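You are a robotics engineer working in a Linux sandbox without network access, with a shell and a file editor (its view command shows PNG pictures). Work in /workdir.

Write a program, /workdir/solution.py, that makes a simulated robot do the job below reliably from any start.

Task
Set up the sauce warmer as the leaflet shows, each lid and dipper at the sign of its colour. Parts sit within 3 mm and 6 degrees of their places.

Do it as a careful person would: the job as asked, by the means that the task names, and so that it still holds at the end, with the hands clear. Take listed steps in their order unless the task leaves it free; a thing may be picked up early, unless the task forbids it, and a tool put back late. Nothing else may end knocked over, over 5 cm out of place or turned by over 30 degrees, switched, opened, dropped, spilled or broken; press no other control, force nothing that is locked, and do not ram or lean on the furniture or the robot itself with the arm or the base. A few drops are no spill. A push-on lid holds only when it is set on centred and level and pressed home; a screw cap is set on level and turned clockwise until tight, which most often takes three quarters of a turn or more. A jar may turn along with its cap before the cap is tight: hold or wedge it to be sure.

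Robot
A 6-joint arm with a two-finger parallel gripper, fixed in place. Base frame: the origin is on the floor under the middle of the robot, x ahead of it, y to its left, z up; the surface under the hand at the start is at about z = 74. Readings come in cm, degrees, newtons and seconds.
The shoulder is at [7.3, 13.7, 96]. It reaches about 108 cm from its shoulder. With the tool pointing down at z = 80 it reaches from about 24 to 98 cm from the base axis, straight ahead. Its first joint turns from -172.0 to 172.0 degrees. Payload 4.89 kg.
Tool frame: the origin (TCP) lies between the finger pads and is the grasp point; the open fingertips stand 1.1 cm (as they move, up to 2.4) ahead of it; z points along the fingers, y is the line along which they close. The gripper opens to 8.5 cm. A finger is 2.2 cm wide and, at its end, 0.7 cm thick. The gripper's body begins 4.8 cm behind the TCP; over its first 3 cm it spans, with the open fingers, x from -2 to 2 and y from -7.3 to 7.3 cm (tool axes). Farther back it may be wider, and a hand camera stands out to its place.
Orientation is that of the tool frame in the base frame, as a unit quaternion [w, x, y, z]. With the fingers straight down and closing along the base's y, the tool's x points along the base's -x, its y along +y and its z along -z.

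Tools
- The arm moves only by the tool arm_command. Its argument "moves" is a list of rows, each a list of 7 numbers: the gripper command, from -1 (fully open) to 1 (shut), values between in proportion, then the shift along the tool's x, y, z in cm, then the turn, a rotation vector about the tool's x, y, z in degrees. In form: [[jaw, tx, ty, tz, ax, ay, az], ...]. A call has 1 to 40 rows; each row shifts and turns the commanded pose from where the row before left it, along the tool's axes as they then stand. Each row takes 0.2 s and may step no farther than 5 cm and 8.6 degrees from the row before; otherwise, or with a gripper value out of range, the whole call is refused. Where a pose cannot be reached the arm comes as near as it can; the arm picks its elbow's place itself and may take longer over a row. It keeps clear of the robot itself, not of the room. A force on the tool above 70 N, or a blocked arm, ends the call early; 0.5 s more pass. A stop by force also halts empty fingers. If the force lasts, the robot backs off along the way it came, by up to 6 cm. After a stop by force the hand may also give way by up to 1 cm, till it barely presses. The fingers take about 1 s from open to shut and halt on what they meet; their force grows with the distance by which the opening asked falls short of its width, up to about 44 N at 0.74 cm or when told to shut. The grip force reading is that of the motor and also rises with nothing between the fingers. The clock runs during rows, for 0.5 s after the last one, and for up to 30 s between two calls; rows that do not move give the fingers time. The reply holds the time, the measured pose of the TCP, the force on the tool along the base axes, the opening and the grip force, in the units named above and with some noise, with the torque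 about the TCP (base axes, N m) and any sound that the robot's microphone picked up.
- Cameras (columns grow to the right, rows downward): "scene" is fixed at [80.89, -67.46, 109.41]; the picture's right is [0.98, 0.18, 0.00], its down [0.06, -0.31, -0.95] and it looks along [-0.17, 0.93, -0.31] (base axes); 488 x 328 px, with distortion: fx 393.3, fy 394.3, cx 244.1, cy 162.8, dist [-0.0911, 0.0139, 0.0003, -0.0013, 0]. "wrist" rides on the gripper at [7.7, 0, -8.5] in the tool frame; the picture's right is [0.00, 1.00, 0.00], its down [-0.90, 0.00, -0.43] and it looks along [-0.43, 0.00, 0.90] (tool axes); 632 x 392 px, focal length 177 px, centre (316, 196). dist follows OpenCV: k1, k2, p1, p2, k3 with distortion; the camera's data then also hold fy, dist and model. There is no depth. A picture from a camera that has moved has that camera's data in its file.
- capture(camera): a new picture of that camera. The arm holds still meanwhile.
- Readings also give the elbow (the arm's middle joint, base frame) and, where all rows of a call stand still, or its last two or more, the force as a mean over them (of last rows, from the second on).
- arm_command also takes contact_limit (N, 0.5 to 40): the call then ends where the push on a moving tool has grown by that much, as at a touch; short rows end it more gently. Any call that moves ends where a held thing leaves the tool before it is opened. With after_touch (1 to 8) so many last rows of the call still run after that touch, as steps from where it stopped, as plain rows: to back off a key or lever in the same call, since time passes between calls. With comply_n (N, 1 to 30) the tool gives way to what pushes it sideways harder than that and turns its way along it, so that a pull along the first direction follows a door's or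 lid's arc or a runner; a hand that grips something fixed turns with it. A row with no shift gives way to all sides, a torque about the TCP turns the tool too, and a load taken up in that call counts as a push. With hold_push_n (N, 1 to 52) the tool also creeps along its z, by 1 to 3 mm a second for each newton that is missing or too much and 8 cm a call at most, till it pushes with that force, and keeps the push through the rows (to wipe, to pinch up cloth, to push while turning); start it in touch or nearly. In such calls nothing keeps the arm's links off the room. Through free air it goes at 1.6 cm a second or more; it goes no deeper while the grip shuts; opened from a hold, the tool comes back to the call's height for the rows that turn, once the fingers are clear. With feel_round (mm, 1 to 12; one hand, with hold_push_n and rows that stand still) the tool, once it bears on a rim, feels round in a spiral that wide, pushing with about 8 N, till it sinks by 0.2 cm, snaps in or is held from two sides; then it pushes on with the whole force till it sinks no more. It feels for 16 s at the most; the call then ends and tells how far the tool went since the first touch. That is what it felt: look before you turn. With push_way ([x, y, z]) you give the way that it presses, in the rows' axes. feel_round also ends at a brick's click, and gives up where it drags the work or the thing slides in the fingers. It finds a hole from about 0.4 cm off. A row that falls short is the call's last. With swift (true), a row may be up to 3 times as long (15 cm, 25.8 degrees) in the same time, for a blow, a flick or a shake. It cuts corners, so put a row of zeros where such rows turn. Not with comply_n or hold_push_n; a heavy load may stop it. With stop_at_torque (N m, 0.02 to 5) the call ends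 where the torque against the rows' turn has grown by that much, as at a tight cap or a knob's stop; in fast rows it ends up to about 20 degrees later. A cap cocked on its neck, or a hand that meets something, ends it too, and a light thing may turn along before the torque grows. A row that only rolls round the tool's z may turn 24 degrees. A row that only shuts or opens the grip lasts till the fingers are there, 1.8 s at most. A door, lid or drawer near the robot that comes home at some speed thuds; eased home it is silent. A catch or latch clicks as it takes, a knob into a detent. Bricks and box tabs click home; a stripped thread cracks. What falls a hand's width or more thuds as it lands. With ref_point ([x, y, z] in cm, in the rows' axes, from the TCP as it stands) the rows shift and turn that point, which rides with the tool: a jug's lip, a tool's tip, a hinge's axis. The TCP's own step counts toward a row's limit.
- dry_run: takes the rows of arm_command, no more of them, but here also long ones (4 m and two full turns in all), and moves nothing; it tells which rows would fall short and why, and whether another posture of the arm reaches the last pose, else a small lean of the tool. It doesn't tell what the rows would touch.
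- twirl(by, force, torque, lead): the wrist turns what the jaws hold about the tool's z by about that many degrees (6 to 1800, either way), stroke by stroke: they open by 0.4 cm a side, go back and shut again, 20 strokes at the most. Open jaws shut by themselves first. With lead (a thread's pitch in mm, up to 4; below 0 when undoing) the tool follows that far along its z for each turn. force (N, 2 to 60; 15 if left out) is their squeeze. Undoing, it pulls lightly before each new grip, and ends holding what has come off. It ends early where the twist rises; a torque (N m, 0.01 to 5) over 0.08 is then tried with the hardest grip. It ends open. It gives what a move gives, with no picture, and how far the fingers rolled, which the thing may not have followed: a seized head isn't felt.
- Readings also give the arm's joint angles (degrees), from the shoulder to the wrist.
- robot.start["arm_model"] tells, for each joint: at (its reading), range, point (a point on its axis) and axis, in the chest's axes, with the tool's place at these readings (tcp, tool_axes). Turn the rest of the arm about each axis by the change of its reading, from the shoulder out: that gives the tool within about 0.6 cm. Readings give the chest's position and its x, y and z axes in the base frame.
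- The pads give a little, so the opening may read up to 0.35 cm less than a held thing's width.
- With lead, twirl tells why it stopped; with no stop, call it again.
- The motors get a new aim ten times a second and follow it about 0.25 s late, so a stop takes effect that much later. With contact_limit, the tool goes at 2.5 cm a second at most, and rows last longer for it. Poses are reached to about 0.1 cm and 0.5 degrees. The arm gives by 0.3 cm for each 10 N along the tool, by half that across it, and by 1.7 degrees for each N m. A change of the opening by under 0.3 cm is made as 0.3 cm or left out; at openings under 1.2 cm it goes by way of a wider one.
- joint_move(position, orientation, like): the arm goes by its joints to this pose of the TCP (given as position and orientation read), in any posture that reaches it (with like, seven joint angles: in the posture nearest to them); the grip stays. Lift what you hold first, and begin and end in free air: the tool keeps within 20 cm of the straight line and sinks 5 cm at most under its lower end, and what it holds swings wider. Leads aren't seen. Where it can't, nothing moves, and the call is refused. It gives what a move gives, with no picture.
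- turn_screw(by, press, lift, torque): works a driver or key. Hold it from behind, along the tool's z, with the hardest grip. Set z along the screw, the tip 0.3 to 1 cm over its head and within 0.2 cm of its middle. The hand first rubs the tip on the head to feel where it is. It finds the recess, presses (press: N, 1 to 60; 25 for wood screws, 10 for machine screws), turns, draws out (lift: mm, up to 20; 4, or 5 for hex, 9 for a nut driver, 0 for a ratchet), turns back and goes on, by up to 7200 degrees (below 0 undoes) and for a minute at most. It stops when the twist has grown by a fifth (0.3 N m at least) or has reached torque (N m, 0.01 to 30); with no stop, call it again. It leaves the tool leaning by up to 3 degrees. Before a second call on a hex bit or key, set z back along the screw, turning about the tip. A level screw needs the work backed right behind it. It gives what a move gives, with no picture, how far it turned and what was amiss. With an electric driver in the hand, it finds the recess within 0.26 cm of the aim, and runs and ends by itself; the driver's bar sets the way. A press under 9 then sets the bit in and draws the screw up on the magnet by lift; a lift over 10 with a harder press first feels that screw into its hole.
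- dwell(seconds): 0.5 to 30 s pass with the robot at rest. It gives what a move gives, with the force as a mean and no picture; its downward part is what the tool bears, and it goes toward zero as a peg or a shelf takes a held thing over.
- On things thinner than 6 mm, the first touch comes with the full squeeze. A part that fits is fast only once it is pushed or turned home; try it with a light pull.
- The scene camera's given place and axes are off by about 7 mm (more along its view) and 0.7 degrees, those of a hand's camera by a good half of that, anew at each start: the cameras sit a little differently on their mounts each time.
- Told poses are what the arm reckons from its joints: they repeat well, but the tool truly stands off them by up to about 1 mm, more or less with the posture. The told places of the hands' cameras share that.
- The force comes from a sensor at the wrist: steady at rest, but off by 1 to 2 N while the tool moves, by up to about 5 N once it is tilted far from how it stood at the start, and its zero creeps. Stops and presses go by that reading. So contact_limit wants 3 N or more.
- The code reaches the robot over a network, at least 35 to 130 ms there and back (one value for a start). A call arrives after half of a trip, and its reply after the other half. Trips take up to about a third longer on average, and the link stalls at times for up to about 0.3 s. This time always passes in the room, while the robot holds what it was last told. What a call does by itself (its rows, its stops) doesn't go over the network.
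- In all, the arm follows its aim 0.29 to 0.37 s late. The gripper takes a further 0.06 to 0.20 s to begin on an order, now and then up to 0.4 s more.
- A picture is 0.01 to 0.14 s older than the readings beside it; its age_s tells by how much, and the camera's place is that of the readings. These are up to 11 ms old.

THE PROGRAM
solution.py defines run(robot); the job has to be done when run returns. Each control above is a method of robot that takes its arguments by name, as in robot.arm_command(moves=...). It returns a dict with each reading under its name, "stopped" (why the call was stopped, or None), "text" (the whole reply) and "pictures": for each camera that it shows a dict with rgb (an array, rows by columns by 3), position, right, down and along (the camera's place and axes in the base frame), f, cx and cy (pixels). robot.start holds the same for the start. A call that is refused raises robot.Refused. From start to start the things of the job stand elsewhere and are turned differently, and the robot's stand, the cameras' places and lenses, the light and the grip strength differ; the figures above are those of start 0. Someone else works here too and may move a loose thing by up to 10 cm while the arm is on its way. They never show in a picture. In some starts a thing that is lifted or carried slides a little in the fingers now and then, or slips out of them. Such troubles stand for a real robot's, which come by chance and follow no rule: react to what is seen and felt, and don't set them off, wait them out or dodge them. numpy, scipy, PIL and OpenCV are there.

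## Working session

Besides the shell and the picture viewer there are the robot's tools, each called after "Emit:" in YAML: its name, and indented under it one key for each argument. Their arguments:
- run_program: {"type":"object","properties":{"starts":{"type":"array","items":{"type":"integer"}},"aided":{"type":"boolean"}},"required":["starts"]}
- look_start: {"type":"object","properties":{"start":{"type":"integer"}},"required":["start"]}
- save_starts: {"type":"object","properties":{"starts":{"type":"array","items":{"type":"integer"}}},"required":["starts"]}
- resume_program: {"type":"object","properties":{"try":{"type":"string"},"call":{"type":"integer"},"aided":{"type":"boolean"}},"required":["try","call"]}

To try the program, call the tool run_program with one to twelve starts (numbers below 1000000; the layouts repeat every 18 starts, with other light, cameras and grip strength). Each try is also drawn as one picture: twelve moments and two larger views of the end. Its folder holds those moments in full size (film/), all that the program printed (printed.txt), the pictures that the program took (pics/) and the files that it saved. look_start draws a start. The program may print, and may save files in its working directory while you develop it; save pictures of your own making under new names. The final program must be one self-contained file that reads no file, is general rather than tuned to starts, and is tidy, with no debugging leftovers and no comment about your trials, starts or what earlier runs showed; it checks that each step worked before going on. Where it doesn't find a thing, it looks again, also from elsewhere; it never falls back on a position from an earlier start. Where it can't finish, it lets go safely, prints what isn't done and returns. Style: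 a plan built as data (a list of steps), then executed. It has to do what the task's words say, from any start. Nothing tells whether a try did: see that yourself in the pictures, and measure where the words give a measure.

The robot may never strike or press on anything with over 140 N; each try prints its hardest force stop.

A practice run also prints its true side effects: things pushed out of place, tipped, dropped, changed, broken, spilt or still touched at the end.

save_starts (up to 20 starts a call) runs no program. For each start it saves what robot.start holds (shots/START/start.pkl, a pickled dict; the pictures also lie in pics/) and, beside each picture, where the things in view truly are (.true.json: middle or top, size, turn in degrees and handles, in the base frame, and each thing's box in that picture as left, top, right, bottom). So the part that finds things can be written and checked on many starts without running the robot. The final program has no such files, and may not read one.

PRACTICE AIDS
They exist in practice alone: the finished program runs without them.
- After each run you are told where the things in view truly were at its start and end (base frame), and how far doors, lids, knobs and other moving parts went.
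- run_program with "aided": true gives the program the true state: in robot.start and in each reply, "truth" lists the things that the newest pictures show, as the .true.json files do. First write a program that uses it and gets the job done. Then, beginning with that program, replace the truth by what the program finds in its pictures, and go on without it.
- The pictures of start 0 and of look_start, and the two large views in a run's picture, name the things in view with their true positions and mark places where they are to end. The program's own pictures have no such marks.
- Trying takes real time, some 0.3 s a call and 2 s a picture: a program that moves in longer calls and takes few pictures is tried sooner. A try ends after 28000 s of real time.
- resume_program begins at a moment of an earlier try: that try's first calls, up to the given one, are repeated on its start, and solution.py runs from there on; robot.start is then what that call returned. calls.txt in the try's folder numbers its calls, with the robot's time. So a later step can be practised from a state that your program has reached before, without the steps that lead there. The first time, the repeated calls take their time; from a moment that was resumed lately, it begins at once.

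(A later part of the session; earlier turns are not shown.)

```bash
cd /workdir; cat src/f_arm.py src/g_world.py
```

```text
# --------------------------------------------------------------------------------------- arm

class Trouble(Exception):
    """Something did not go as planned; the step may be tried again."""


class BadHold(Trouble):
    """The part in the hand has to be put down and taken anew."""


class Missing(Trouble):
    """Things are not where they were thought to be."""

    def __init__(self, things, reason=None):
        super().__init__(reason or "not where it was: " + ", ".join(thing.kind.name for thing in things))
        self.things = things


def tool_pose(position, yaw, lean=(0, 0, 0)):
    """The tool pointing down, its camera behind it as seen along yaw, then leaned by a turn."""
    return shift(position) @ spin(lean) @ spin(yaw * Z) @ spin(180 * Y)


def yaw_and_lean(pose):
    lean = swing(-Z, pose[:3, 2])
    return heading(spin(-lean) @ pose @ spin(-180 * Y)), lean


def line(start, goal, step=3.0):
    """Poses along a straight move, a step apart at most."""
    offset, turn = goal[:3, 3] - start[:3, 3], spin_of(goal @ inverse(start))
    count = int(max(norm(offset) / step, norm(turn) / min(8.0, 4 * step))) + 1
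    return [nudged(start, offset * k / count, turn * k / count) for k in range(1, count + 1)]


class Links:
    """The arm's inverse kinematics in the posture it starts in: elbow up, wrist outward."""

    MAST = (-5.0, -14.0)        # stands on the pedestal, behind the arm
    # for angles of the first joint, how far the upper arm can lean back before it nears the mast
    LEAN_BACK = (-5, 20, 30, 42, 72, 100, 115), (50, 37, 23, 16, 14.5, 5, 0)

    def __init__(self, start):
        model = start["arm_model"]
        point, axis = np.array(model["point"]) + start["chest position"], np.array(model["axis"])
        sideways, tcp = axis[1], np.add(model["tcp"], start["chest position"])

        def in_plane(vector):
            return norm(vector - sideways * (vector @ sideways))
        self.shoulder = point[0]
        self.upper, self.fore = in_plane(point[3] - point[1]), in_plane(point[4] - point[3])
        self.offset = (point[5] - point[0]) @ sideways
        self.hand = (tcp - point[5]) @ axis[6]
        self.knuckle = in_plane(tcp - self.hand * axis[6] - point[5])

    def solve(self, pose):
        """For a tool pose: room left to the arm's limits, last joint angle, points along the arm."""
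        along = pose[:3, 2]
        wrist = pose[:3, 3] - self.hand * along - self.shoulder
        turn = np.arctan2(wrist[1], wrist[0]) - np.arcsin(min(1, self.offset / np.hypot(*wrist[:2])))
        out, sideways = np.array([np.cos(turn), np.sin(turn), 0]), np.array([-np.sin(turn), np.cos(turn), 0])
        back = unit(cross(sideways, along))
        joint = wrist + self.knuckle * back
        forearm_end = joint - self.offset * sideways
        span = norm(forearm_end)
        roll = np.degrees(np.arctan2(cross(back, pose[:3, 0]) @ along, back @ pose[:3, 0]))
        foot = (self.upper ** 2 - self.fore ** 2 + span ** 2) / (2 * span)
        elbow = unit(forearm_end) * foot + cross(unit(forearm_end), sideways) * np.sqrt(
            max(self.upper ** 2 - foot ** 2, 0))
        points = self.shoulder + [wrist, (wrist + joint) / 2, joint, (joint + forearm_end) / 2,
                                  *(forearm_end + np.outer(np.arange(6) / 5, elbow - forearm_end))]
        lean_back = np.degrees(np.arctan2(-elbow @ out, elbow[2]))
        room = min(self.upper + self.fore - 1.0 - span, span - 15.0, forearm_end @ out - 5.0,
                   (168 - abs(roll)) / 3, (60 - abs(angle_between(sideways, along) - 90)) / 3,
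                   norm(points[:8, :2] - self.MAST).min() - 12.0,
                   (np.interp(np.degrees(turn), *self.LEAN_BACK) - lean_back) / 2)
        return room, roll, points


class Arm:
    """The robot's controls in terms of poses, and its latest readings."""

    def __init__(self, robot):
        self.robot, self.links, self.mount = robot, Links(robot.start), Mount()
        self.jaw = -1.0
        self.note(robot.start)

    def note(self, reply):
        w, x, y, z = reply["orientation"]
        self.pose = shift(reply["position"])
        self.pose[:3, :3] = Rotation.from_quat([x, y, z, w]).as_matrix()
        self.opening, self.force = reply["gripper_width"], np.array(reply["ft_force"])
        self.stopped = reply["stopped"] or ("out of reach" if "out of reach" in reply["text"] else None)

    def rows(self, poses):
        steps = [inverse(a) @ b for a, b in itertools.pairwise([self.pose, *poses])]
        return [[self.jaw, *step[:3, 3].tolist(), *spin_of(step).tolist()] for step in steps]

    def can_follow(self, route, then):
        """Whether the arm can go along a route, and then on to up to ten poses."""
        some = route[::-(len(route) // 30 + 1)][::-1]
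        return "fall short" not in self.robot.dry_run(moves=self.rows([*some, *then]))["text"]

    def follow(self, poses, **options):
        """Goes through poses that lie a row apart. Tells whether it got through without a stop."""
        rows = self.rows(poses)
        for start in range(0, len(rows), 40):
            self.note(self.robot.arm_command(moves=rows[start:start + 40], **options))
            if self.stopped:
                return False
        return True

    def glide(self, *legs, **options):
        """Goes straight from goal to goal, each given with its step. Tells whether it got through."""
        poses = [self.pose]
        for goal, step in legs:
            poses += [*line(poses[-1], goal, step), goal]
        return self.follow(poses[1:], **options)

    def settle(self, goal, points):
        """Goes to a pose near by, again and again till some points of the tool are well in line."""
        for _ in range(4):
            if norm((moved(self.pose, points) - moved(goal, points)) * (1, 1, 0.3)).max() < 0.06:
                break
            if not self.glide((goal, 0.5)):
                raise Trouble(f"the arm was stopped: {self.stopped}")

    def set_opening(self, opening):
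        self.jaw = float(np.clip(1 - 2 * opening / FULL_OPENING, -1, 1))
        self.follow([self.pose, self.pose])

    def look(self):
        picture = self.robot.capture(camera="wrist")["pictures"]["wrist"]
        return View(picture, self.opening, self.mount)


# ---------------------------------------------------------------------------------- planning

AMPLE = 3.0         # clearances beyond this are not told apart
BACK_OFF = 6.0      # from here, along its axis, the tool goes straight in to a grasp
HOVER = 1.0         # a part is lined up this far over the mouth of its seat
TOUCH = 0.4         # the fingertips feel their way down from this high
LINK_RADIUS = 6.0
AWKWARD = 4.5       # from this cost of a transfer on, a detour is worth a thought
REGRASP = 1.2       # the cost of putting a part down and taking it anew


@dataclass(eq=False)
class Thing:
    kind: Kind
    pose: np.ndarray
    place: np.ndarray = None        # where it sits in the frame of the warmer's base, once it does
    lost: bool = False              # it is no longer at its pose

    @property
    def middle(self):
        return moved(self.pose, self.kind.shape.middle)


@dataclass(frozen=True, eq=False)
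class Transfer:
    """A part's pose and its goal, each turned as suits the grasp."""
    cost: float
    thing: Thing
    grasp: Grasp
    source: np.ndarray
    goal: np.ndarray


def raised(pose, by):
    return shift(0, 0, by) @ pose


def way_in(pose, grasp):
    """The corners of the tool's way to a grasp of a part at a pose."""
    tool = pose @ grasp.first
    beside = tool @ shift(grasp.sidle, 0, 0)
    return [beside @ shift(0, 0, -BACK_OFF), beside, tool]


def lowest(shape, pose):
    return moved(pose, shape.outline)[:, 2].min()


def way_out(shape, pose, grasp):
    """The corners of the tool's way as it lifts a part."""
    if grasp.wedging:
        return [*(pose @ tool for tool in grasp.wedging[1:]), raised(pose @ grasp.tool, 5)]
    arc = [nudged(pose, turn=k / 6 * swing(pose[:3, 2], Z)) for k in range(1, 7) if grasp.rearing]
    arc = [raised(stage, lowest(shape, pose) + 0.2 - lowest(shape, stage)) @ grasp.tool for stage in arc]
    return arc + [raised(arc[-1] if arc else pose @ grasp.tool, by) for by in (2, 4)]


def clearance(balls, bodies):
    """The least distance from balls (rows of x, y, z, radius) to (shape, pose) bodies."""
    least = AMPLE
    low, high = (balls[:, :3] - balls[:, 3:]).min(0), (balls[:, :3] + balls[:, 3:]).max(0)
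    for shape, pose in bodies:
        middle = moved(pose, shape.middle)
        if norm(middle - np.clip(middle, low, high)) < shape.radius + least:
            local = (balls[:, :3] - pose[:3, 3]) @ pose[:3, :3]
            near = np.maximum(shape.bounds[0] - local, local - shape.bounds[1]).max(1) < least + balls[:, 3]
            if near.any():
                least = min(least, (shape.distance(local[near]) - balls[near, 3]).min())
    return least


def risk(room):
    """The cost of working with some clearance."""
    return 5 * ramp(room, 1.3, 0) ** 2 if room > 0.12 else np.inf


def placed(balls, poses):
    return np.vstack([np.c_[moved(pose, balls[:, :3]), balls[:, 3]] for pose in poses])


class World:
    """What stands where, and the grasps and routes that keep clear of it."""

    def __init__(self, links):
        self.links, self.things, self.stands = links, [], {}
        self.board = shift(0, 0, TABLE_HEIGHT + BOARD_THICKNESS)
        self.furniture = []
        self.load = self.grasp = None       # the thing in the hand, which is not among the things
        self.shunned = []                   # tool poses at which the present step has failed
        self.pedestal = blocks((0, 0, 34, 27, 0, 80), (6, 0, 17, 17, 80, 104))

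    def bodies(self, *but):
        return [(thing.kind.shape, thing.pose) for thing in self.things
                if thing not in but and not thing.lost] + [*self.stands.values()]

    def obstacles(self, *but):
        """All that the hand could hit; the robot's own pedestal comes last."""
        return [*self.bodies(*but), *((shape, self.board) for shape in self.furniture),
                (self.pedestal, np.eye(4))]

    @property
    def carried(self):
        """The shape in the hand and its pose in the tool's frame, if there is one."""
        return self.load and (self.load.kind.shape, inverse(self.grasp.tool))

    def riders(self, thing):
        """The things that go along when one moves."""
        return [other for other in self.things if thing.kind.name == "base" and other.place is not None]

    def relocate(self, thing, pose):
        change = pose @ inverse(thing.pose)
        for other in [thing, *self.riders(thing)]:
            other.pose = change @ other.pose
        if thing.kind.name == "leaflet":
            self.stands[thing] = thing.kind.stand, pose

    def hand_clearance(self, poses, opening, bodies, load=None):
        """The clearance of the hand, of a (shape, pose) load in it and of the arm at tool poses."""
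        solved = [self.links.solve(pose) for pose in poses]
        if min(room for room, _, _ in solved) < 0:
            return -1.0
        balls = hand_balls(round(opening, 1))
        if load:
            balls = np.vstack([balls, np.insert(moved(load[1], load[0].outline), 3, 0.1, axis=1)])
        links = np.insert(np.vstack([points for _, _, points in solved]), 3, LINK_RADIUS, axis=1)
        return min(clearance(placed(balls, poses), bodies), clearance(links, bodies[:-1]))

    def hidden(self, thing, pose, grasp):
        """How much of the lower end of a held part the hand and other things hide from the camera."""
        outline, tool = thing.kind.shape.outline, pose @ grasp.tool
        eye = moved(tool, CAMERA_IN_TOOL[:3, 3])
        points = moved(pose, outline[outline[:, 2] < 3.5][::3])
        hidden = np.zeros(len(points), bool)
        for shape, at in [(hand_shape(grasp.width), tool), *self.bodies(thing)]:
            if norm(moved(at, shape.middle) - pose[:3, 3]) < shape.radius + 15:
                hidden |= shape.hides(moved(inverse(at), points), moved(inverse(at), eye))
        return hidden.mean()

    def cheapest(self, poses, grasp, rate, near, limit):
        """(cost, pose) for the pose of a part at which a grasp is best, or None."""
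        roll_now, ranked, best = self.links.solve(near)[1], [], None
        for pose in poses:
            tool = pose @ grasp.tool
            lean = angle_between(tool[:3, 2], -Z)
            room, roll, _ = self.links.solve(tool) if lean < 70 else (0, 0, 0)
            if room > 0:
                failures = sum(np.less(gap(tool, other), (5, 25)).all() for other in self.shunned)
                ranked.append((lean / 50 + ramp(room, 4, 0) + abs(roll - roll_now) / 500 + failures, pose))
        for cost, pose in sorted(ranked, key=lambda pair: pair[0]):
            if cost >= limit:
                break
            cost += rate(pose)
            if cost < limit:
                limit, best = cost, (cost, pose)
        return best

    def pick_clearance(self, thing, grasp, pose):
        own, (far, beside, tool) = [(thing.kind.shape, pose)], way_in(pose, grasp)
        way = [tool, beside, beside @ shift(0, 0, -2), beside @ shift(0, 0, -4), far]
        balls = hand_balls(round(grasp.opening, 1))
        if (placed(balls, [tool])[:, 2].min() + grasp.grounded < self.board[2, 3] - BOARD_THICKNESS
                or clearance(placed(balls, way), own) < min(0.15, (grasp.opening - grasp.width) / 4)):
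            return -1.0
        out, obstacles = way_out(thing.kind.shape, pose, grasp), self.obstacles(thing)
        ways = [*way, self.above(far, far[2, 3] + 4)], [*out, raised(out[-1], 3)]
        return min(self.hand_clearance([raised(tool, TOUCH * grasp.grounded) for tool in tools], opening, obstacles)
                   for tools, opening in zip(ways, (grasp.opening, grasp.width)))

    def place_clearance(self, thing, grasp, goal):
        tool = raised(goal @ grasp.tool, thing.kind.drop)
        way = [tool @ shift(0, 0, -by) for by in (0, 2, 4, BACK_OFF)] + [raised(tool, by) for by in (2, 5, 9)]
        allowance = 1.0 if thing.kind.drop else 0.0     # these fingertips end just over the plate
        return min(self.hand_clearance(way[:1], grasp.opening, self.obstacles(thing)) * (1 + 5 * allowance),
                   self.hand_clearance(way[1:], grasp.opening, self.obstacles(thing)))

    def best_source(self, thing, grasp, source, near, limit):
        if grasp.grounded and not grasp.wedging and abs(source[2, 2]) > 0.5:
            return None
        return self.cheapest(thing.kind.equivalents(source), grasp,
                             lambda pose: risk(self.pick_clearance(thing, grasp, pose)), near, limit)

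    def best_goal(self, thing, grasp, goals, near, limit=np.inf):
        def rate(goal):
            cost = risk(self.place_clearance(thing, grasp, goal))
            return cost if cost > limit else cost + 4 * ramp(
                self.hidden(thing, raised(goal, thing.kind.entry + HOVER / 2), grasp), 0.35, 0.9)
        return self.cheapest(goals, grasp, rate, near, limit)

    def transfer(self, thing, source, goals, near, limit=np.inf, picks=None, makeshifts=False):
        """The best way to take a part from a pose to one of some others, or None.

        If the grasps that are clear there are known, picks gives the best source for each.
        """
        best = None
        for grasp in sorted(picks or thing.kind.grasps, key=lambda grasp: grasp.cost):
            if not goals or grasp.cost >= limit or grasp.makeshift > makeshifts:
                continue
            pick = picks[grasp] if picks else self.best_source(thing, grasp, source, near, limit - grasp.cost)
            put = pick and self.best_goal(thing, grasp, goals, pick[1] @ grasp.tool, limit - grasp.cost - pick[0])
            if put:
                limit = grasp.cost + pick[0] + put[0]
                best = Transfer(limit, thing, grasp, pick[1], put[1])
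        return best

    def free_spots(self, thing):
        """Places on the board with room round them, those in easy reach first."""
        spots, bodies = [], self.bodies(thing)
        for x, y in itertools.product(range(-39, 40, 3), range(-12, 13, 2)):
            spot = self.board @ shift(x, y, 0)
            room = min(10, *(BOARD_SIZE / 2 + 2 - np.abs([x, y])),
                       *(shape.distance(moved(inverse(pose), [spot[:3, 3] + Z]))[0] for shape, pose in bodies))
            spots.append((abs(norm((spot[:3, 3] - self.links.shoulder)[:2]) - 55) / 8 - room, spot))
        chosen = []
        for _, spot in sorted(spots, key=lambda pair: pair[0]):
            if len(chosen) < 4 and all(gap(spot, other)[0] > 10 for other in chosen):
                chosen.append(spot)
        return chosen

    def resting_poses(self, thing, turn, spot):
        """Poses, headed every way, in which a part can lie at a spot without touching anything."""
        shape, pose = thing.kind.shape, spin(turn)
        pose = shift(-moved(pose, shape.middle) * (1, 1, 0) - lowest(shape, pose) * Z) @ pose
        poses = [spot @ spin(yaw * Z) @ pose for yaw in range(0, 360, 20)]
        return [pose for pose in poses
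                if clearance(np.insert(moved(pose, shape.outline), 3, 0, axis=1), self.bodies(thing)) > 1.5
                and (abs(moved(inverse(self.board) @ pose, shape.outline)[:, :2]) < BOARD_SIZE / 2 - 1).all()]

    def stand_up(self, thing, source, spot, near, limit, picks=None):
        """The best transfer that leaves a part upright at a spot, or None."""
        for tilt in thing.kind.steady:
            goals = self.resting_poses(thing, -tilt * Y, spot)
            if transfer := self.transfer(thing, source, goals, near, limit, picks, makeshifts=True):
                return transfer
        return None

    def lying_poses(self, thing, spot):
        """Poses in which a fallen part can be laid at a spot; one that can roll stays rolled as it is."""
        turn = spin_of(thing.pose) if thing.kind.symmetry == 1 else thing.kind.tumbles[0]
        return self.resting_poses(thing, turn, spot) if thing.pose[2, 2] < 0.9 else []

    def next_move(self, things, goals, near):
        """The transfer of one of some parts to a goal or, if that is awkward, to a free spot; or None.

        There the part is stood up or, if it has fallen, only laid as suits the grasp after that.
        A way by several moves costs what the worst of them does.
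        """
        best, limit, stops = None, np.inf, []
        for thing in things:
            if transfer := self.transfer(thing, thing.pose, goals, near, limit):
                best, limit = transfer, transfer.cost
        for thing in things if limit > AWKWARD else []:
            picks = {grasp: pick for grasp in thing.kind.grasps
                     if (pick := self.best_source(thing, grasp, thing.pose, near, limit))}
            stops += [(thing, picks, spot) for spot in self.free_spots(thing) if picks]
        for thing, picks, spot in stops:
            if transfer := self.stand_up(thing, thing.pose, spot, near, limit - REGRASP, picks):
                upright = nudged(transfer.goal, turn=swing(transfer.goal[:3, 2], Z))
                then = self.transfer(thing, upright, goals, near)
                cost = max(transfer.cost, then.cost if then else 2 * AWKWARD) + REGRASP
                best, limit = (transfer, cost) if cost < limit else (best, limit)
        for rank, (thing, picks, spot) in enumerate(stops):
            for rest in self.lying_poses(thing, spot) if limit > 2 * AWKWARD or not rank else []:
                most = limit - 2 * REGRASP
                transfer = self.transfer(thing, thing.pose, [raised(rest, 2 * TOUCH)], near, most, picks, True)
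                if then := transfer and (self.transfer(thing, rest, goals, near, most)
                                         or self.stand_up(thing, rest, spot, near, most)):
                    best, limit = transfer, max(transfer.cost, then.cost) + 2 * REGRASP
        return best

    def traverse(self, start, goal, bulge):
        """Poses a row apart, on a line or (with a bulge) on an arc round the shoulder.

        The wrist turns the way in which its last joint has room.
        """
        ends = np.array([start[:3, 3], goal[:3, 3]]) - self.links.shoulder
        bearings, radii = np.degrees(np.arctan2(ends[:, 1], ends[:, 0])), norm(ends[:, :2])
        (yaw, lean), (last_yaw, last_lean) = yaw_and_lean(start), yaw_and_lean(goal)
        turn = bearings[1] - bearings[0] - (self.links.solve(goal)[1] - self.links.solve(start)[1])
        turn += wrapped(last_yaw - yaw - turn)
        length = norm(ends[1] - ends[0]) * (1.3 if bulge else 1) + 2 * abs(bulge)
        count = int(max(length / 3.5, (abs(turn) + norm(last_lean - lean)) / 7.5)) + 1
        poses = []
        for part in np.arange(1, count + 1) / count:
            mix = np.array([1 - part, part])
            radius = mix @ radii + bulge * np.sin(np.pi * part)
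            at = moved(spin(mix @ bearings * Z), (radius, 0, mix @ ends[:, 2])) if bulge else mix @ ends
            poses.append(tool_pose(at + self.links.shoulder, yaw + part * turn, mix @ [lean, last_lean]))
        return poses

    def above(self, pose, height):
        """A tool pose straight over one or back along its axis, as near to a height as can be reached."""
        rise = height - pose[2, 3]
        options = (option for by in [rise, *np.arange(rise - 1, 0, -1), 0]
                   for option in (raised(pose, by), pose @ shift(0, 0, by / pose[2, 2])))
        return next((option for option in options if self.links.solve(option)[0] > 0), pose)

    def routes(self, start, goal, opening, bodies, load=None):
        """Lists of poses that lead over everything to a goal; a load stays as low as is safe."""
        margin, floor = (2.0, min(start[2, 3], goal[2, 3])) if load else (2.5, max(start[2, 3], goal[2, 3]))

        def least_height(pose, low):
            return next((height for height in np.arange(low, floor + 38, 1.5) if self.hand_clearance(
                [self.above(pose, height)], opening, bodies, load) > margin), np.inf)
        for rise, bulge in itertools.product((0, 5, 12, 20), (0, 1, 10, -10)):
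            poses = [start, *self.traverse(start, goal, bulge)]
            lows = np.maximum(floor + rise, [start[2, 3], *[0] * (len(poses) - 2), goal[2, 3]])
            least = np.array([*map(least_height, poses, lows)])
            if np.isfinite(least).all():
                apart = abs(np.subtract.outer(*[np.arange(len(poses))] * 2))
                heights = (least - 2.5 * np.maximum(apart - 1, 0)).max(1)
                heights = np.minimum(np.maximum.accumulate(heights), np.maximum.accumulate(heights[::-1])[::-1])
                across = [*map(self.above, poses, heights)]
                across[1:] = [pose for a, b in itertools.pairwise(across) for pose in line(a, b, 4.6)]
                if all(self.hand_clearance(across[k:k + 4], opening, bodies, load) > 0.7 * margin
                       for k in range(0, len(across), 4)):
                    yield [*line(start, across[0]), *across, *line(across[-1], goal), goal]
```

```bash
cd /workdir; cat src/h_scout.py
```

```text
def travel(arm, world, goal, then=()):
    """Takes the hand, and what it holds, by a clear route to a pose from which it can go on to others."""
    routes = world.routes(arm.pose, goal, arm.opening, world.obstacles(), world.carried)
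    route = next((route for route in itertools.islice(routes, 8) if arm.can_follow(route, then)), None)
    if route is None:
        raise Trouble("there is no clear route")
    if not arm.follow(route):
        raise Trouble(f"the arm was stopped on its way: {arm.stopped}")


# ----------------------------------------------------------------------------------- looking

RESTING = (0.1, 0.1, 0.02, 0.5, 0.5, 1.5)         # how a thing may have moved on what it rests on
SLIDING = (0.1, 0.1, 0.002, 0.005, 0.005, 1.5)    # and the base, which stays flat on the board
PERCHES = (-1.0, 0.0, 1.6, 2.6, 10.3, 11.1)       # heights of the table, the board and the warmer's parts


class Scout:
    """Looks for things with the hand camera, and keeps the world's account of them true."""

    def __init__(self, arm, world):
        self.arm, self.world, self.kinds, self.base = arm, world, make_kinds(), None

    def look_at(self, spot, distance, turn=0, lean=0):
        """The view down on a point in the board's frame, in a list that is empty if none can be had."""
        world, arm = self.world, self.arm
        target, yaw = moved(world.board, spot), heading(world.board) + 90 + turn
        outward = cross(unit((target - arm.links.shoulder) * (1, 1, 0)), Z)
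        for back, tilt in itertools.product((0, 6, 12), (0, 10, -10, 20, -20, 30, -30, 40, 50)):
            pose = tool_pose(target, yaw, tilt * outward - lean * spin(yaw * Z)[:3, 1])
            pose = pose @ shift(-2, 0, -CAMERA_IN_TOOL[2, 3] - distance - back)
            if world.hand_clearance([pose], arm.opening, world.obstacles(), world.carried) > 2.7:
                with contextlib.suppress(Trouble):
                    travel(arm, world, pose)
                    view = arm.look()
                    view.carried = [(world.carried[0], arm.pose @ world.carried[1])] if world.load else []
                    return [view]
        return []

    def survey(self, xs, ys, distance=32):
        """Views down on a grid of points in the board's frame."""
        return [view for row, y in enumerate(ys) for x in xs[::(-1) ** row]
                for view in self.look_at((x, y, 0), distance)]

    def find_board(self):
        """Finds the board from high up, turning to either side until it shows; gives the views."""
        world, shape, views = self.world, board_shape(), []
        ahead = np.degrees(np.arctan2(self.arm.pose[1, 3], self.arm.pose[0, 3]))
        for bearing in ahead + np.array([0, 30, -30, 60, -60, 90, -90]):
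            for reach in (48, 56, 64):
                with contextlib.suppress(Trouble):
                    travel(self.arm, world, tool_pose(spin(bearing * Z)[:3, :3] @ (reach, 0, TABLE_HEIGHT + 48),
                                                      bearing))
                    views.append(self.arm.look())
                    break
            if len(views) >= 3:
                sweep = Sweep(views, world.board, (-60, -110), (120, 110), 1.0)
                for guess in sweep.guesses(shape, [spin(yaw * Z) for yaw in range(0, 180, 2)], 1):
                    found = fitted(shape, guess, views, (), give=(5, 5, 0.1, 0.1, 0.1, 5), reaches=(6, 4, 3, 2))
                    if found.support > 0.1:
                        pose = found.pose
                        world.board = pose if pose[:2, 1] @ pose[:2, 3] > 0 else pose @ spin(180 * Z)
                        world.furniture = [table_shape()]
                        return views
        raise Trouble("the board is not to be seen")

    def find_base(self, views):
        """Finds the warmer's base, and on it how the camera truly sits; gives the near views."""
        world, kind = self.world, self.kinds["base"]
        for shifted in (0, 8, -8):
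            if shifted:
                views += self.survey((shifted - 15, shifted + 15), (shifted, 0), 38)
            found = search(Sweep(views, world.board, (-45, -25), (45, 30), 0.4), kind, kind.rests, 1, [], [])
            if found:
                x, y, _ = moved(inverse(world.board), found[0].pose[:3, 3])
                near = [view for turn, lean in ((0, -8), (-60, 15), (-120, 15), (0, 25), (60, 15), (120, 15))
                        for view in self.look_at((x, y - 1.5, DECK), 24, turn, lean)]
                pose = calibrate(self.arm.mount, kind.shape, found[0].pose, near + views)
                if match(kind.shape, pose, near).support > 0.5:
                    self.base = Thing(kind, pose)
                    world.things.append(self.base)
                    return near
                self.arm.mount.pose = np.eye(4)
        raise Trouble("the warmer's base is not to be seen")

    def note(self, sweep, kind, count):
        """Adds up to count parts of a kind, standing or else lying, to the world; tells how many."""
        world, others = self.world, self.world.bodies()
        stands = [(kind.stand, np.eye(4))] if kind.stand else []
        found = search(sweep, kind, kind.rests, count, others, others, stands)
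        if len(found) < count and not stands:
            found = search(sweep, kind, kind.rests + kind.falls, count, others, others)
        for candidate in found:
            world.things.append(Thing(kind, candidate.pose))
            if stands:
                world.stands[world.things[-1]] = kind.stand, candidate.pose
        return len(found)

    def find_all(self, wanted):
        """Finds the board, the base, the leaflet and the parts, whose kinds wanted counts."""
        world, board = self.world, board_shape()
        high = self.find_board()
        views = self.survey((-36, -12, 12, 36), (-11, 12))
        views += self.find_base(views)[1::2]
        world.board = fit(board, world.board, views, world.bodies(), give=(3, 3, 0.5, 0.1, 0.1, 3),
                          reaches=(6, 4, 3, 2, 1.5))
        world.board[2, 3] = self.base.pose[2, 3]
        missing = wanted + collections.Counter(["leaflet"])
        for margin, xs, ys, distance in ((0, (), (), 0), (8, (-46, -24, 0, 24, 46), (-16, 0, 16), 26),
                                         (20, (-60, -30, 0, 30, 60), (-18, 20), 44)):
            views += self.survey(xs, ys, distance)
            sweep = Sweep(views, world.board, (-56 - margin, -22), (56 + margin, 38 + margin))
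            coarse = Sweep(views + high, world.board, (-50, 10), (50, 70), 0.5)
            for name, kind in self.kinds.items():
                if missing[name]:
                    missing[name] -= self.note(coarse if name == "leaflet" else sweep, kind, missing[name])
            if not missing.total():
                return
        raise Trouble("not to be seen: " + ", ".join(missing.elements()))

    def candidates(self, thing, sweep, seats=()):
        """Matches for a lost thing, the best first. If none is good, it may lean or lie on others."""
        world, kind, riders = self.world, thing.kind, self.world.riders(thing)
        others = [*world.bodies(*riders), (world.furniture[0], world.board)]
        twins = [(shape, pose) for shape, pose in others if shape is kind.shape]
        along = [(rider.kind.shape, inverse(thing.pose) @ rider.pose) for rider in riders]

        def borne(matches):
            return [found for found in matches if is_sound(kind.shape, found, others, twins)
                    and overlaps(kind.shape, found.pose, others, [], depth=-0.7)]
        found = borne(fit_at_rest(kind, guess, sweep, world.bodies(), (0.4, 0.4, 0.3, 8, 8, 8))
                      for guess in (thing.pose, *seats))
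        if all(candidate.merit < 0.78 for candidate in found):
            found += search(sweep, kind, kind.rests + kind.falls, 2, others, twins, along)
        if all(candidate.merit < 0.58 for candidate in found):
            found += borne(search(sweep, kind, [(turn, PERCHES) for turn in kind.slants()], 4, others, twins, along))
        return sorted(found, key=lambda candidate: -candidate.merit)

    def sweep_round(self, thing, views, reach, cell):
        x, y, _ = moved(inverse(self.world.board), thing.middle)
        reach += thing.kind.shape.radius
        return Sweep(views[:], self.world.board, (x - reach, max(y - reach, -24)), (x + reach, y + reach),
                     cell * (2 if thing.kind.shape.radius > 20 else 1))

    def examine(self, thing, pose, views):
        """Looks from near by for a thing at about a pose, and notes it as it shows; adds to the views."""
        world, shape = self.world, thing.kind.shape
        world.relocate(thing, pose)
        thing.lost = False
        spot = moved(inverse(world.board), thing.middle)
        near = [view for turn in (0, -100, 100) for view in self.look_at(spot, 17 + shape.radius, turn, 15)]
        views += near
        if thing.place is not None:
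            self.refit(self.base, near)
        thing.lost = True
        for found in self.candidates(thing, self.sweep_round(thing, near or views, 3, 0.2))[:1]:
            world.relocate(thing, right_way_up(shape, found.pose, near or views))
            thing.lost = False

    def find_again(self, thing, seats):
        """Looks for a lost thing in some seats and round where it was, and for what it may have upset."""
        world, views, last = self.world, [], thing.pose
        x, y, _ = moved(inverse(world.board), thing.middle)
        if thing.kind.name == "leaflet":
            world.stands.pop(thing, None)
        for spread, distance in ((7, 29), (15, 33), (30, 38)):
            views += self.survey((x - spread, x + spread), np.clip((y - spread, y + spread), -20, 24), distance)
            for candidate in self.candidates(thing, self.sweep_round(thing, views, 1.5 * spread + 6, 0.25), seats)[:2]:
                self.examine(thing, candidate.pose, views)
                if not thing.lost:
                    for other in world.things:
                        other.lost |= other is not thing and other.place is None and self.has_left(other, views)
                    return
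            world.relocate(thing, last)
        raise Trouble(f"the {thing.kind.name} is not to be seen any more")

    def refit(self, thing, views, give=RESTING):
        """Fits a thing to views near its known pose. False if they show that it is not there."""
        shape, give = thing.kind.shape, SLIDING if thing is self.base else give
        found = fitted(shape, thing.pose, views, self.world.bodies(thing), give=give, reaches=(3, 2, 1.5, 1.2))
        there = found.support > SURE and norm(moved(found.pose, shape.middle) - thing.middle) < 0.6
        if there:
            self.world.relocate(thing, found.pose)
        return there or found.shown < 0.08

    def has_left(self, thing, views):
        """Whether views show a thing's spot well, and the thing not on it."""
        shape, others = thing.kind.shape, self.world.bodies(thing)
        views = [view for view in views if norm(thing.middle - view.eye) < 30 + shape.radius]
        if thing.lost or not views:
            return False
        found = fitted(shape, thing.pose, views, others, give=RESTING, reaches=(3, 1.5))
        return found.shown > 0.25 and found.edges + 0.15 * found.colours < 0.3

    def confirm(self, thing, view):
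        """Makes sure that a thing and the loose ones round it are where they were."""
        gone = [] if self.refit(thing, [view]) else [thing]
        gone += [other for other in self.world.things
                 if other is not thing and other.place is None and self.has_left(other, [view])]
        if gone:
            raise Missing(gone)
```

```bash
cd /workdir; cat src/m_worker.py src/p_plan.py src/r_run.py
```

```text
# ---------------------------------------------------------------------------------- handling

SQUEEZE = 0.8       # the fingers are told to close this much farther than the part is wide
ATTEMPTS = 16
TOLERANCE = (0.35, 6.0)     # a part seen farther off its place is taken and put in again


class Worker:
    """Carries out the steps of a plan."""

    def __init__(self, robot, plan):
        self.arm, self.plan = Arm(robot), plan
        self.world = World(self.arm.links)
        self.scout = Scout(self.arm, self.world)

    def part_at(self, step):
        """The thing that sits at a step's place, or None."""
        return next((thing for thing in self.world.things
                     if thing.place is not None and not thing.lost and gap(thing.place, step.place)[0] < 0.01), None)

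    def carriers(self, step):
        return [self.part_at(other) for other in self.plan if other.name in step.onto and self.part_at(other)]

    def undone(self):
        return list(itertools.filterfalse(self.part_at, self.plan))

    def go_to_work(self, ready, *then):
        """Takes the hand to where it is ready to go on to some poses; a retry will shun the last of them."""
        self.world.shunned.append(then[-1])
        travel(self.arm, self.world, ready, then)

    def tool_for(self, pose, over=0.0):
        """The tool's pose that holds the load some way over a pose."""
        return raised(pose @ self.world.grasp.tool, over)

    def holds(self):
        """Whether something keeps the fingers from closing as far as they are told to."""
        return self.arm.opening > max(self.world.grasp.width - SQUEEZE, 0) + 0.15

    def pick(self, transfer):
        """Goes to a part, looks at it from near by, grips it and lifts it."""
        arm, world, thing, grasp = self.arm, self.world, transfer.thing, transfer.grasp
        thing.pose = transfer.source
        arm.set_opening(grasp.opening)
        far, beside, tool = way_in(thing.pose, grasp)
        self.go_to_work(far, beside, *way_out(thing.kind.shape, thing.pose, grasp)[::-1], thing.pose @ grasp.tool)
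        self.scout.confirm(thing, arm.look())
        far, beside, tool = way_in(thing.pose, grasp)
        over = TOUCH * grasp.grounded
        if not arm.glide((raised(far, over), 0.5), (raised(beside, over), 0.4), (raised(tool, over), 0.3),
                         contact_limit=8):
            arm.glide((far, 1))
            raise Missing([thing], "the fingers met something")
        if grasp.grounded:
            arm.glide((raised(tool, -0.8), 0.1), contact_limit=3)
        arm.set_opening(grasp.width - SQUEEZE)
        world.things.remove(thing)
        world.load, world.grasp = thing, grasp
        thing.place = None
        if not self.holds() or arm.opening > grasp.width + 0.4:
            self.release()
            raise Missing([thing], "the fingers did not close on it as they should")
        arm.glide(*[(pose, 0.5) for pose in way_out(thing.kind.shape, thing.pose, grasp)])
        self.check_hold(fresh=True)

    def glance(self):
        world = self.world
        if not self.holds():
            raise Trouble("it slipped out of the fingers")
        return Glance(world.grasp.profile or world.load.kind.shape, self.arm.look(), self.arm.pose, world.bodies())

    def check_hold(self, fresh=False):
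        """Sees how the part now sits in the fingers; gives the view.

        The edges behind a part can mislead, so a slide counts only if a second view bears it out.
        """
        arm, world = self.arm, self.world
        held, glance = world.carried[1], self.glance()
        if world.grasp.wedging:
            held = glance.fit(held, give=(0.5, 0.5, 0.5, 5, 5, 5), reaches=(10, 8, 6, 4, 3, 2, 1.5, 1.2))
        else:
            held = glance.fit(held, (0.1, 0.07, 0.02, 1.5, 1.5, 1.5)) if fresh else held
            first, slides = glance, glance.slides(held)
            if likeliest_hold(held, slides, [first]) is not held:
                arm.glide((raised(arm.pose, 1.5), 0.5))
                glance = self.glance()
                held = likeliest_hold(held, slides + glance.slides(held), [first, glance])
        if glance.match(held).edges < 0.15 and world.load.kind.steady:
            raise BadHold("it is not to be seen in the fingers")
        world.grasp = dataclasses.replace(world.grasp, tool=inverse(held))
        glance.view.carried = [(world.load.kind.shape, arm.pose @ held)]
        return glance.view

    def release(self):
        """Opens the fingers and draws the hand back."""
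        arm, world = self.arm, self.world
        world.load.pose = arm.pose @ inverse(world.grasp.tool)
        world.things.append(world.load)
        world.load = None
        arm.set_opening(world.grasp.opening)
        arm.glide((arm.pose @ shift(0, 0, -2), 0.4), (arm.pose @ shift(0, 0, -BACK_OFF), 1.5))

    def seat(self, step):
        """The step's place, shifted and turned as far as the parts that carry it force it off."""
        base, pose = self.scout.base.pose, self.scout.base.pose @ step.place
        due, found = [], []
        for carrier in self.carriers(step):
            anchor = np.clip((inverse(carrier.place) @ step.place)[:3, 3], *carrier.kind.shape.bounds)
            due.append(moved(base @ carrier.place, anchor) * (1, 1, 0))
            found.append(moved(carrier.pose, anchor) * (1, 1, 0))
        if not due:
            return pose
        off = np.mean(found, 0) - np.mean(due, 0)
        return nudged(pose, unit(off) * max(norm(off) - self.scout.kinds[step.kind].play, 0),
                      swing(due[-1] - due[0], found[-1] - found[0]))

    def choose_goal(self, goals):
        best = self.world.best_goal(self.world.load, self.world.grasp, goals, self.arm.pose)
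        if best is None:
            raise BadHold("as it is held, it cannot be put down there")
        return best[1]

    def aim(self, step, turned):
        """The part's goal, as a view shows both the part and its seat."""
        view = self.check_hold()
        self.scout.confirm(self.scout.base, view)
        for carrier in self.carriers(step):
            self.scout.refit(carrier, [view])
        return self.seat(step) @ turned

    def line_up(self, step, turned):
        """Brings the part just over its seat; gives its goal."""
        kind = self.world.load.kind
        self.arm.glide((self.tool_for(self.aim(step, turned), kind.entry + HOVER / 2), 0.5))
        goal = self.aim(step, turned)
        foot = kind.shape.outline[kind.shape.outline[:, 2] < 0.01]
        self.arm.settle(self.tool_for(goal, kind.entry + HOVER / 2), moved(self.world.carried[1], foot))
        return goal

    def lower(self, goal):
        """Lowers the part until it touches, or as far as the fingers have room."""
        depth = (self.tool_for(goal, self.world.load.kind.drop or -0.4) - self.arm.pose)[2, 3]
        self.arm.glide((raised(self.arm.pose, depth), 0.12), contact_limit=4)

    def is_home(self, goal):
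        """Whether the part in the hand is down in its seat, by the arm's own reckoning."""
        kind = self.world.load.kind
        x, y, z = (self.arm.pose @ self.world.carried[1] - goal)[:3, 3]
        return np.hypot(x, y) < 0.4 and -0.5 < z - kind.drop < min(0.55 * kind.entry, 0.45)

    def insert(self, step):
        """Carries the part to the step's place, lowers it into its seat and lets it go."""
        arm, thing, kind = self.arm, self.world.load, self.world.load.kind
        goal = self.choose_goal(kind.equivalents(self.seat(step)))
        turned = inverse(self.seat(step)) @ goal
        self.go_to_work(self.tool_for(goal, kind.entry + 2 * HOVER), self.tool_for(goal))
        for attempt in range(4):
            goal = self.line_up(step, turned)
            self.lower(goal)
            if attempt and not self.is_home(goal):
                arm.follow([arm.pose] * 3, hold_push_n=8, feel_round=3, push_way=(-Z @ arm.pose[:3, :3]).tolist())
                self.check_hold()
            elif not (arm.stopped or kind.drop):
                self.check_hold()
            if self.is_home(goal):
                self.release()
                thing.pose, thing.place = goal, step.place @ turned
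                self.world.shunned.clear()
                return
            arm.glide((raised(arm.pose, (self.tool_for(goal, kind.entry + HOVER) - arm.pose)[2, 3]), 0.3))
        raise BadHold("it does not go into its seat")

    def set_down(self, goal):
        """Carries the part to a free spot, lowers it until it touches and leaves it there."""
        arm, thing = self.arm, self.world.load
        self.go_to_work(self.tool_for(goal, 2 * HOVER), self.tool_for(goal))
        with contextlib.suppress(BadHold):
            self.check_hold()
        arm.glide((self.tool_for(goal, HOVER), 0.5), (self.tool_for(goal, -HOVER), 0.12), contact_limit=4)
        self.release()
        self.scout.examine(thing, thing.pose, [])
        if thing.lost:
            raise Missing([thing], "it did not stay as it was put down")

    def put_aside(self):
        """Leaves the part in the hand at a free spot, upright if it can be."""
        world, thing = self.world, self.world.load
        for turn, spot in itertools.product([0 * X, *thing.kind.tumbles], world.free_spots(thing)):
            best = world.best_goal(thing, world.grasp, world.resting_poses(thing, turn, spot), self.arm.pose)
            if best:
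                return self.set_down(best[1])
        raise Trouble("there is no spot to put it down")

    def is_at(self, thing, place):
        off, middle = inverse(self.scout.base.pose @ place) @ thing.pose, thing.kind.shape.middle
        turn = norm(spin_of(off)) if thing.kind.symmetry else angle_between(off[:3, 2], Z)
        return norm(moved(off, middle) - middle) < TOLERANCE[0] and turn < TOLERANCE[1]

    def check_seat(self, thing, views):
        """A part counts as seated only while views, or in doubt nearer ones, show it in its place."""
        if not (self.scout.refit(thing, views, (0.1, 0.1, 0.05, 1, 1, 3)) and self.is_at(thing, thing.place)):
            self.scout.examine(thing, thing.pose, [])
        if not self.is_at(thing, thing.place):
            thing.place = None

    def fetch(self, step):
        """Picks up a part for the step or, if no grasp would bring it there well, moves it to where one will.

        A part that lies loose on the warmer or against it would be in the way of others, so it goes first.
        """
        world, kind, base = self.world, self.scout.kinds[step.kind], self.scout.base
        things = [thing for thing in world.things if thing.kind is kind and thing.place is None]
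        nearest = min(things, key=lambda thing: gap(thing.pose, self.seat(step))[0])
        if (abs(moved(inverse(base.pose), nearest.middle)) < base.kind.shape.bounds[1] + 2)[:2].all():
            things = [nearest]
        goals = kind.equivalents(self.seat(step))
        transfer = world.next_move(things, goals, self.arm.pose)
        if transfer is None:
            raise Missing(things, "no grasp is clear")
        self.pick(transfer)
        if not any(transfer.goal is goal for goal in goals):
            self.set_down(transfer.goal)

    def attempt(self, step):
        if self.world.load:
            self.check_hold()
        else:
            self.fetch(step)
        if self.world.load:
            self.insert(step)
            view = self.arm.look()
            self.scout.refit(self.scout.base, [view])
            self.check_seat(self.part_at(step), [view])

    def inspect(self):
        """Looks at the warmer from all round, and checks every part that is not under another."""
        scout, spot = self.scout, moved(inverse(self.world.board), self.scout.base.middle)
        views = [view for turn in (0, -60, -120, 180, 120, 60) for view in scout.look_at(spot, 27, turn, 25)]
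        scout.refit(scout.base, views)
        done = list(filter(self.part_at, self.plan))
        for step in done:
            if not any(step.name in other.onto + other.over for other in done):
                self.check_seat(self.part_at(step), views)

    def find(self, thing):
        """Finds a lost thing again. It may have stayed in a seat that is meant for it, or fallen into one."""
        places = [step.place for step in self.undone() if step.kind == thing.kind.name]
        self.scout.find_again(thing, [self.scout.base.pose @ place for place in places])
        thing.place = next((turned for place in places for turned in thing.kind.equivalents(place)
                            if self.is_at(thing, turned)), None)

    def recover(self, trouble):
        """Gets rid of a bad hold, and finds again what is no longer where it was."""
        world, load = self.world, self.world.load
        for thing in getattr(trouble, "things", []):
            thing.lost = True
        if load and not self.holds():
            self.release()
            load.lost = True
            self.find(load)
            self.inspect()
        elif load and isinstance(trouble, BadHold) and not world.grasp.wedging:
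            self.put_aside()
        for thing in world.things * 2:
            if thing.lost:
                self.find(thing)

    def build(self):
        """Does the steps in their order, going back to any whose part has left its place."""
        attempts, step, trouble = collections.Counter(), self.plan[0], None
        while self.undone() and attempts[step] < ATTEMPTS:
            try:
                self.recover(trouble)
                trouble = None
                if self.undone():
                    step = step if self.world.load else self.undone()[0]
                    self.attempt(step)
                if not self.undone():
                    self.inspect()
            except Trouble as error:
                print(f"{step.name}: {error}")
                trouble = error
            attempts[step] += 1

    def withdraw(self):
        """Leaves what is still in the hand on the board, and takes the hand up and clear."""
        with contextlib.suppress(Trouble):
            if self.world.load and self.holds():
                self.put_aside()
        if not self.world.load or not self.holds():
            self.arm.set_opening(FULL_OPENING)
        rise = max(self.world.board[2, 3] + 30 - self.arm.pose[2, 3], 0)
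        self.arm.glide((self.world.above(self.arm.pose, self.arm.pose[2, 3] + rise), 3))


# -------------------------------------------------------------------------------------- plan

@dataclass(frozen=True, eq=False)
class Step:
    """One part to put in its place, given in the frame of the warmer's base."""
    name: str
    kind: str
    place: np.ndarray
    onto: tuple = ()        # the steps whose parts carry this one; without any, the base does
    over: tuple = ()        # other steps whose parts it covers


def make_plan():
    """The leaflet's steps. Seen from the signs, its colours run yellow, green, red."""
    places = (("left", -PITCH, "yellow"), ("middle", 0, "green"), ("right", PITCH, "red"))
    plate_top = DECK + PANEL_HEIGHT + PLATE_THICKNESS
    pot_top = plate_top + RIM_THICKNESS
    return [
        *(Step(f"{side} candle", "candle", shift(x, CANDLE_Y, DECK)) for side, x, _ in places),
        Step("left panel", "panel", shift(-PANEL_X, CANDLE_Y, DECK)),
        Step("right panel", "panel", shift(PANEL_X, CANDLE_Y, DECK)),
        Step("top plate", "plate", shift(0, CANDLE_Y, DECK + PANEL_HEIGHT), ("left panel", "right panel"),
             tuple(f"{side} candle" for side, _, _ in places)),
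        *(Step(f"{side} pot", "pot", shift(x, CANDLE_Y, pot_top - POT_HEIGHT), ("top plate",))
          for side, x, _ in places),
        *(Step(f"{colour} lid", f"{colour} lid", shift(x, CANDLE_Y, pot_top - LID_PLUG), (f"{side} pot",))
          for side, x, colour in places),
        *(Step(f"{colour} dipper", f"{colour} dipper", shift(x, DIPPER_Y, DECK)) for _, x, colour in places),
        *(Step(f"{colour} sign", f"{colour} sign", shift(x, SIGN_Y, DECK)) for _, x, colour in places)]


def run(robot):
    plan = make_plan()
    worker = Worker(robot, plan)
    try:
        worker.scout.find_all(collections.Counter(step.kind for step in plan))
        worker.build()
    except (Trouble, robot.Refused) as error:
        print("giving up:", error)
    worker.withdraw()
    undone = [step.name for step in worker.undone()]
    print("not done: " + ", ".join(undone) if undone else "the warmer is set up")
```

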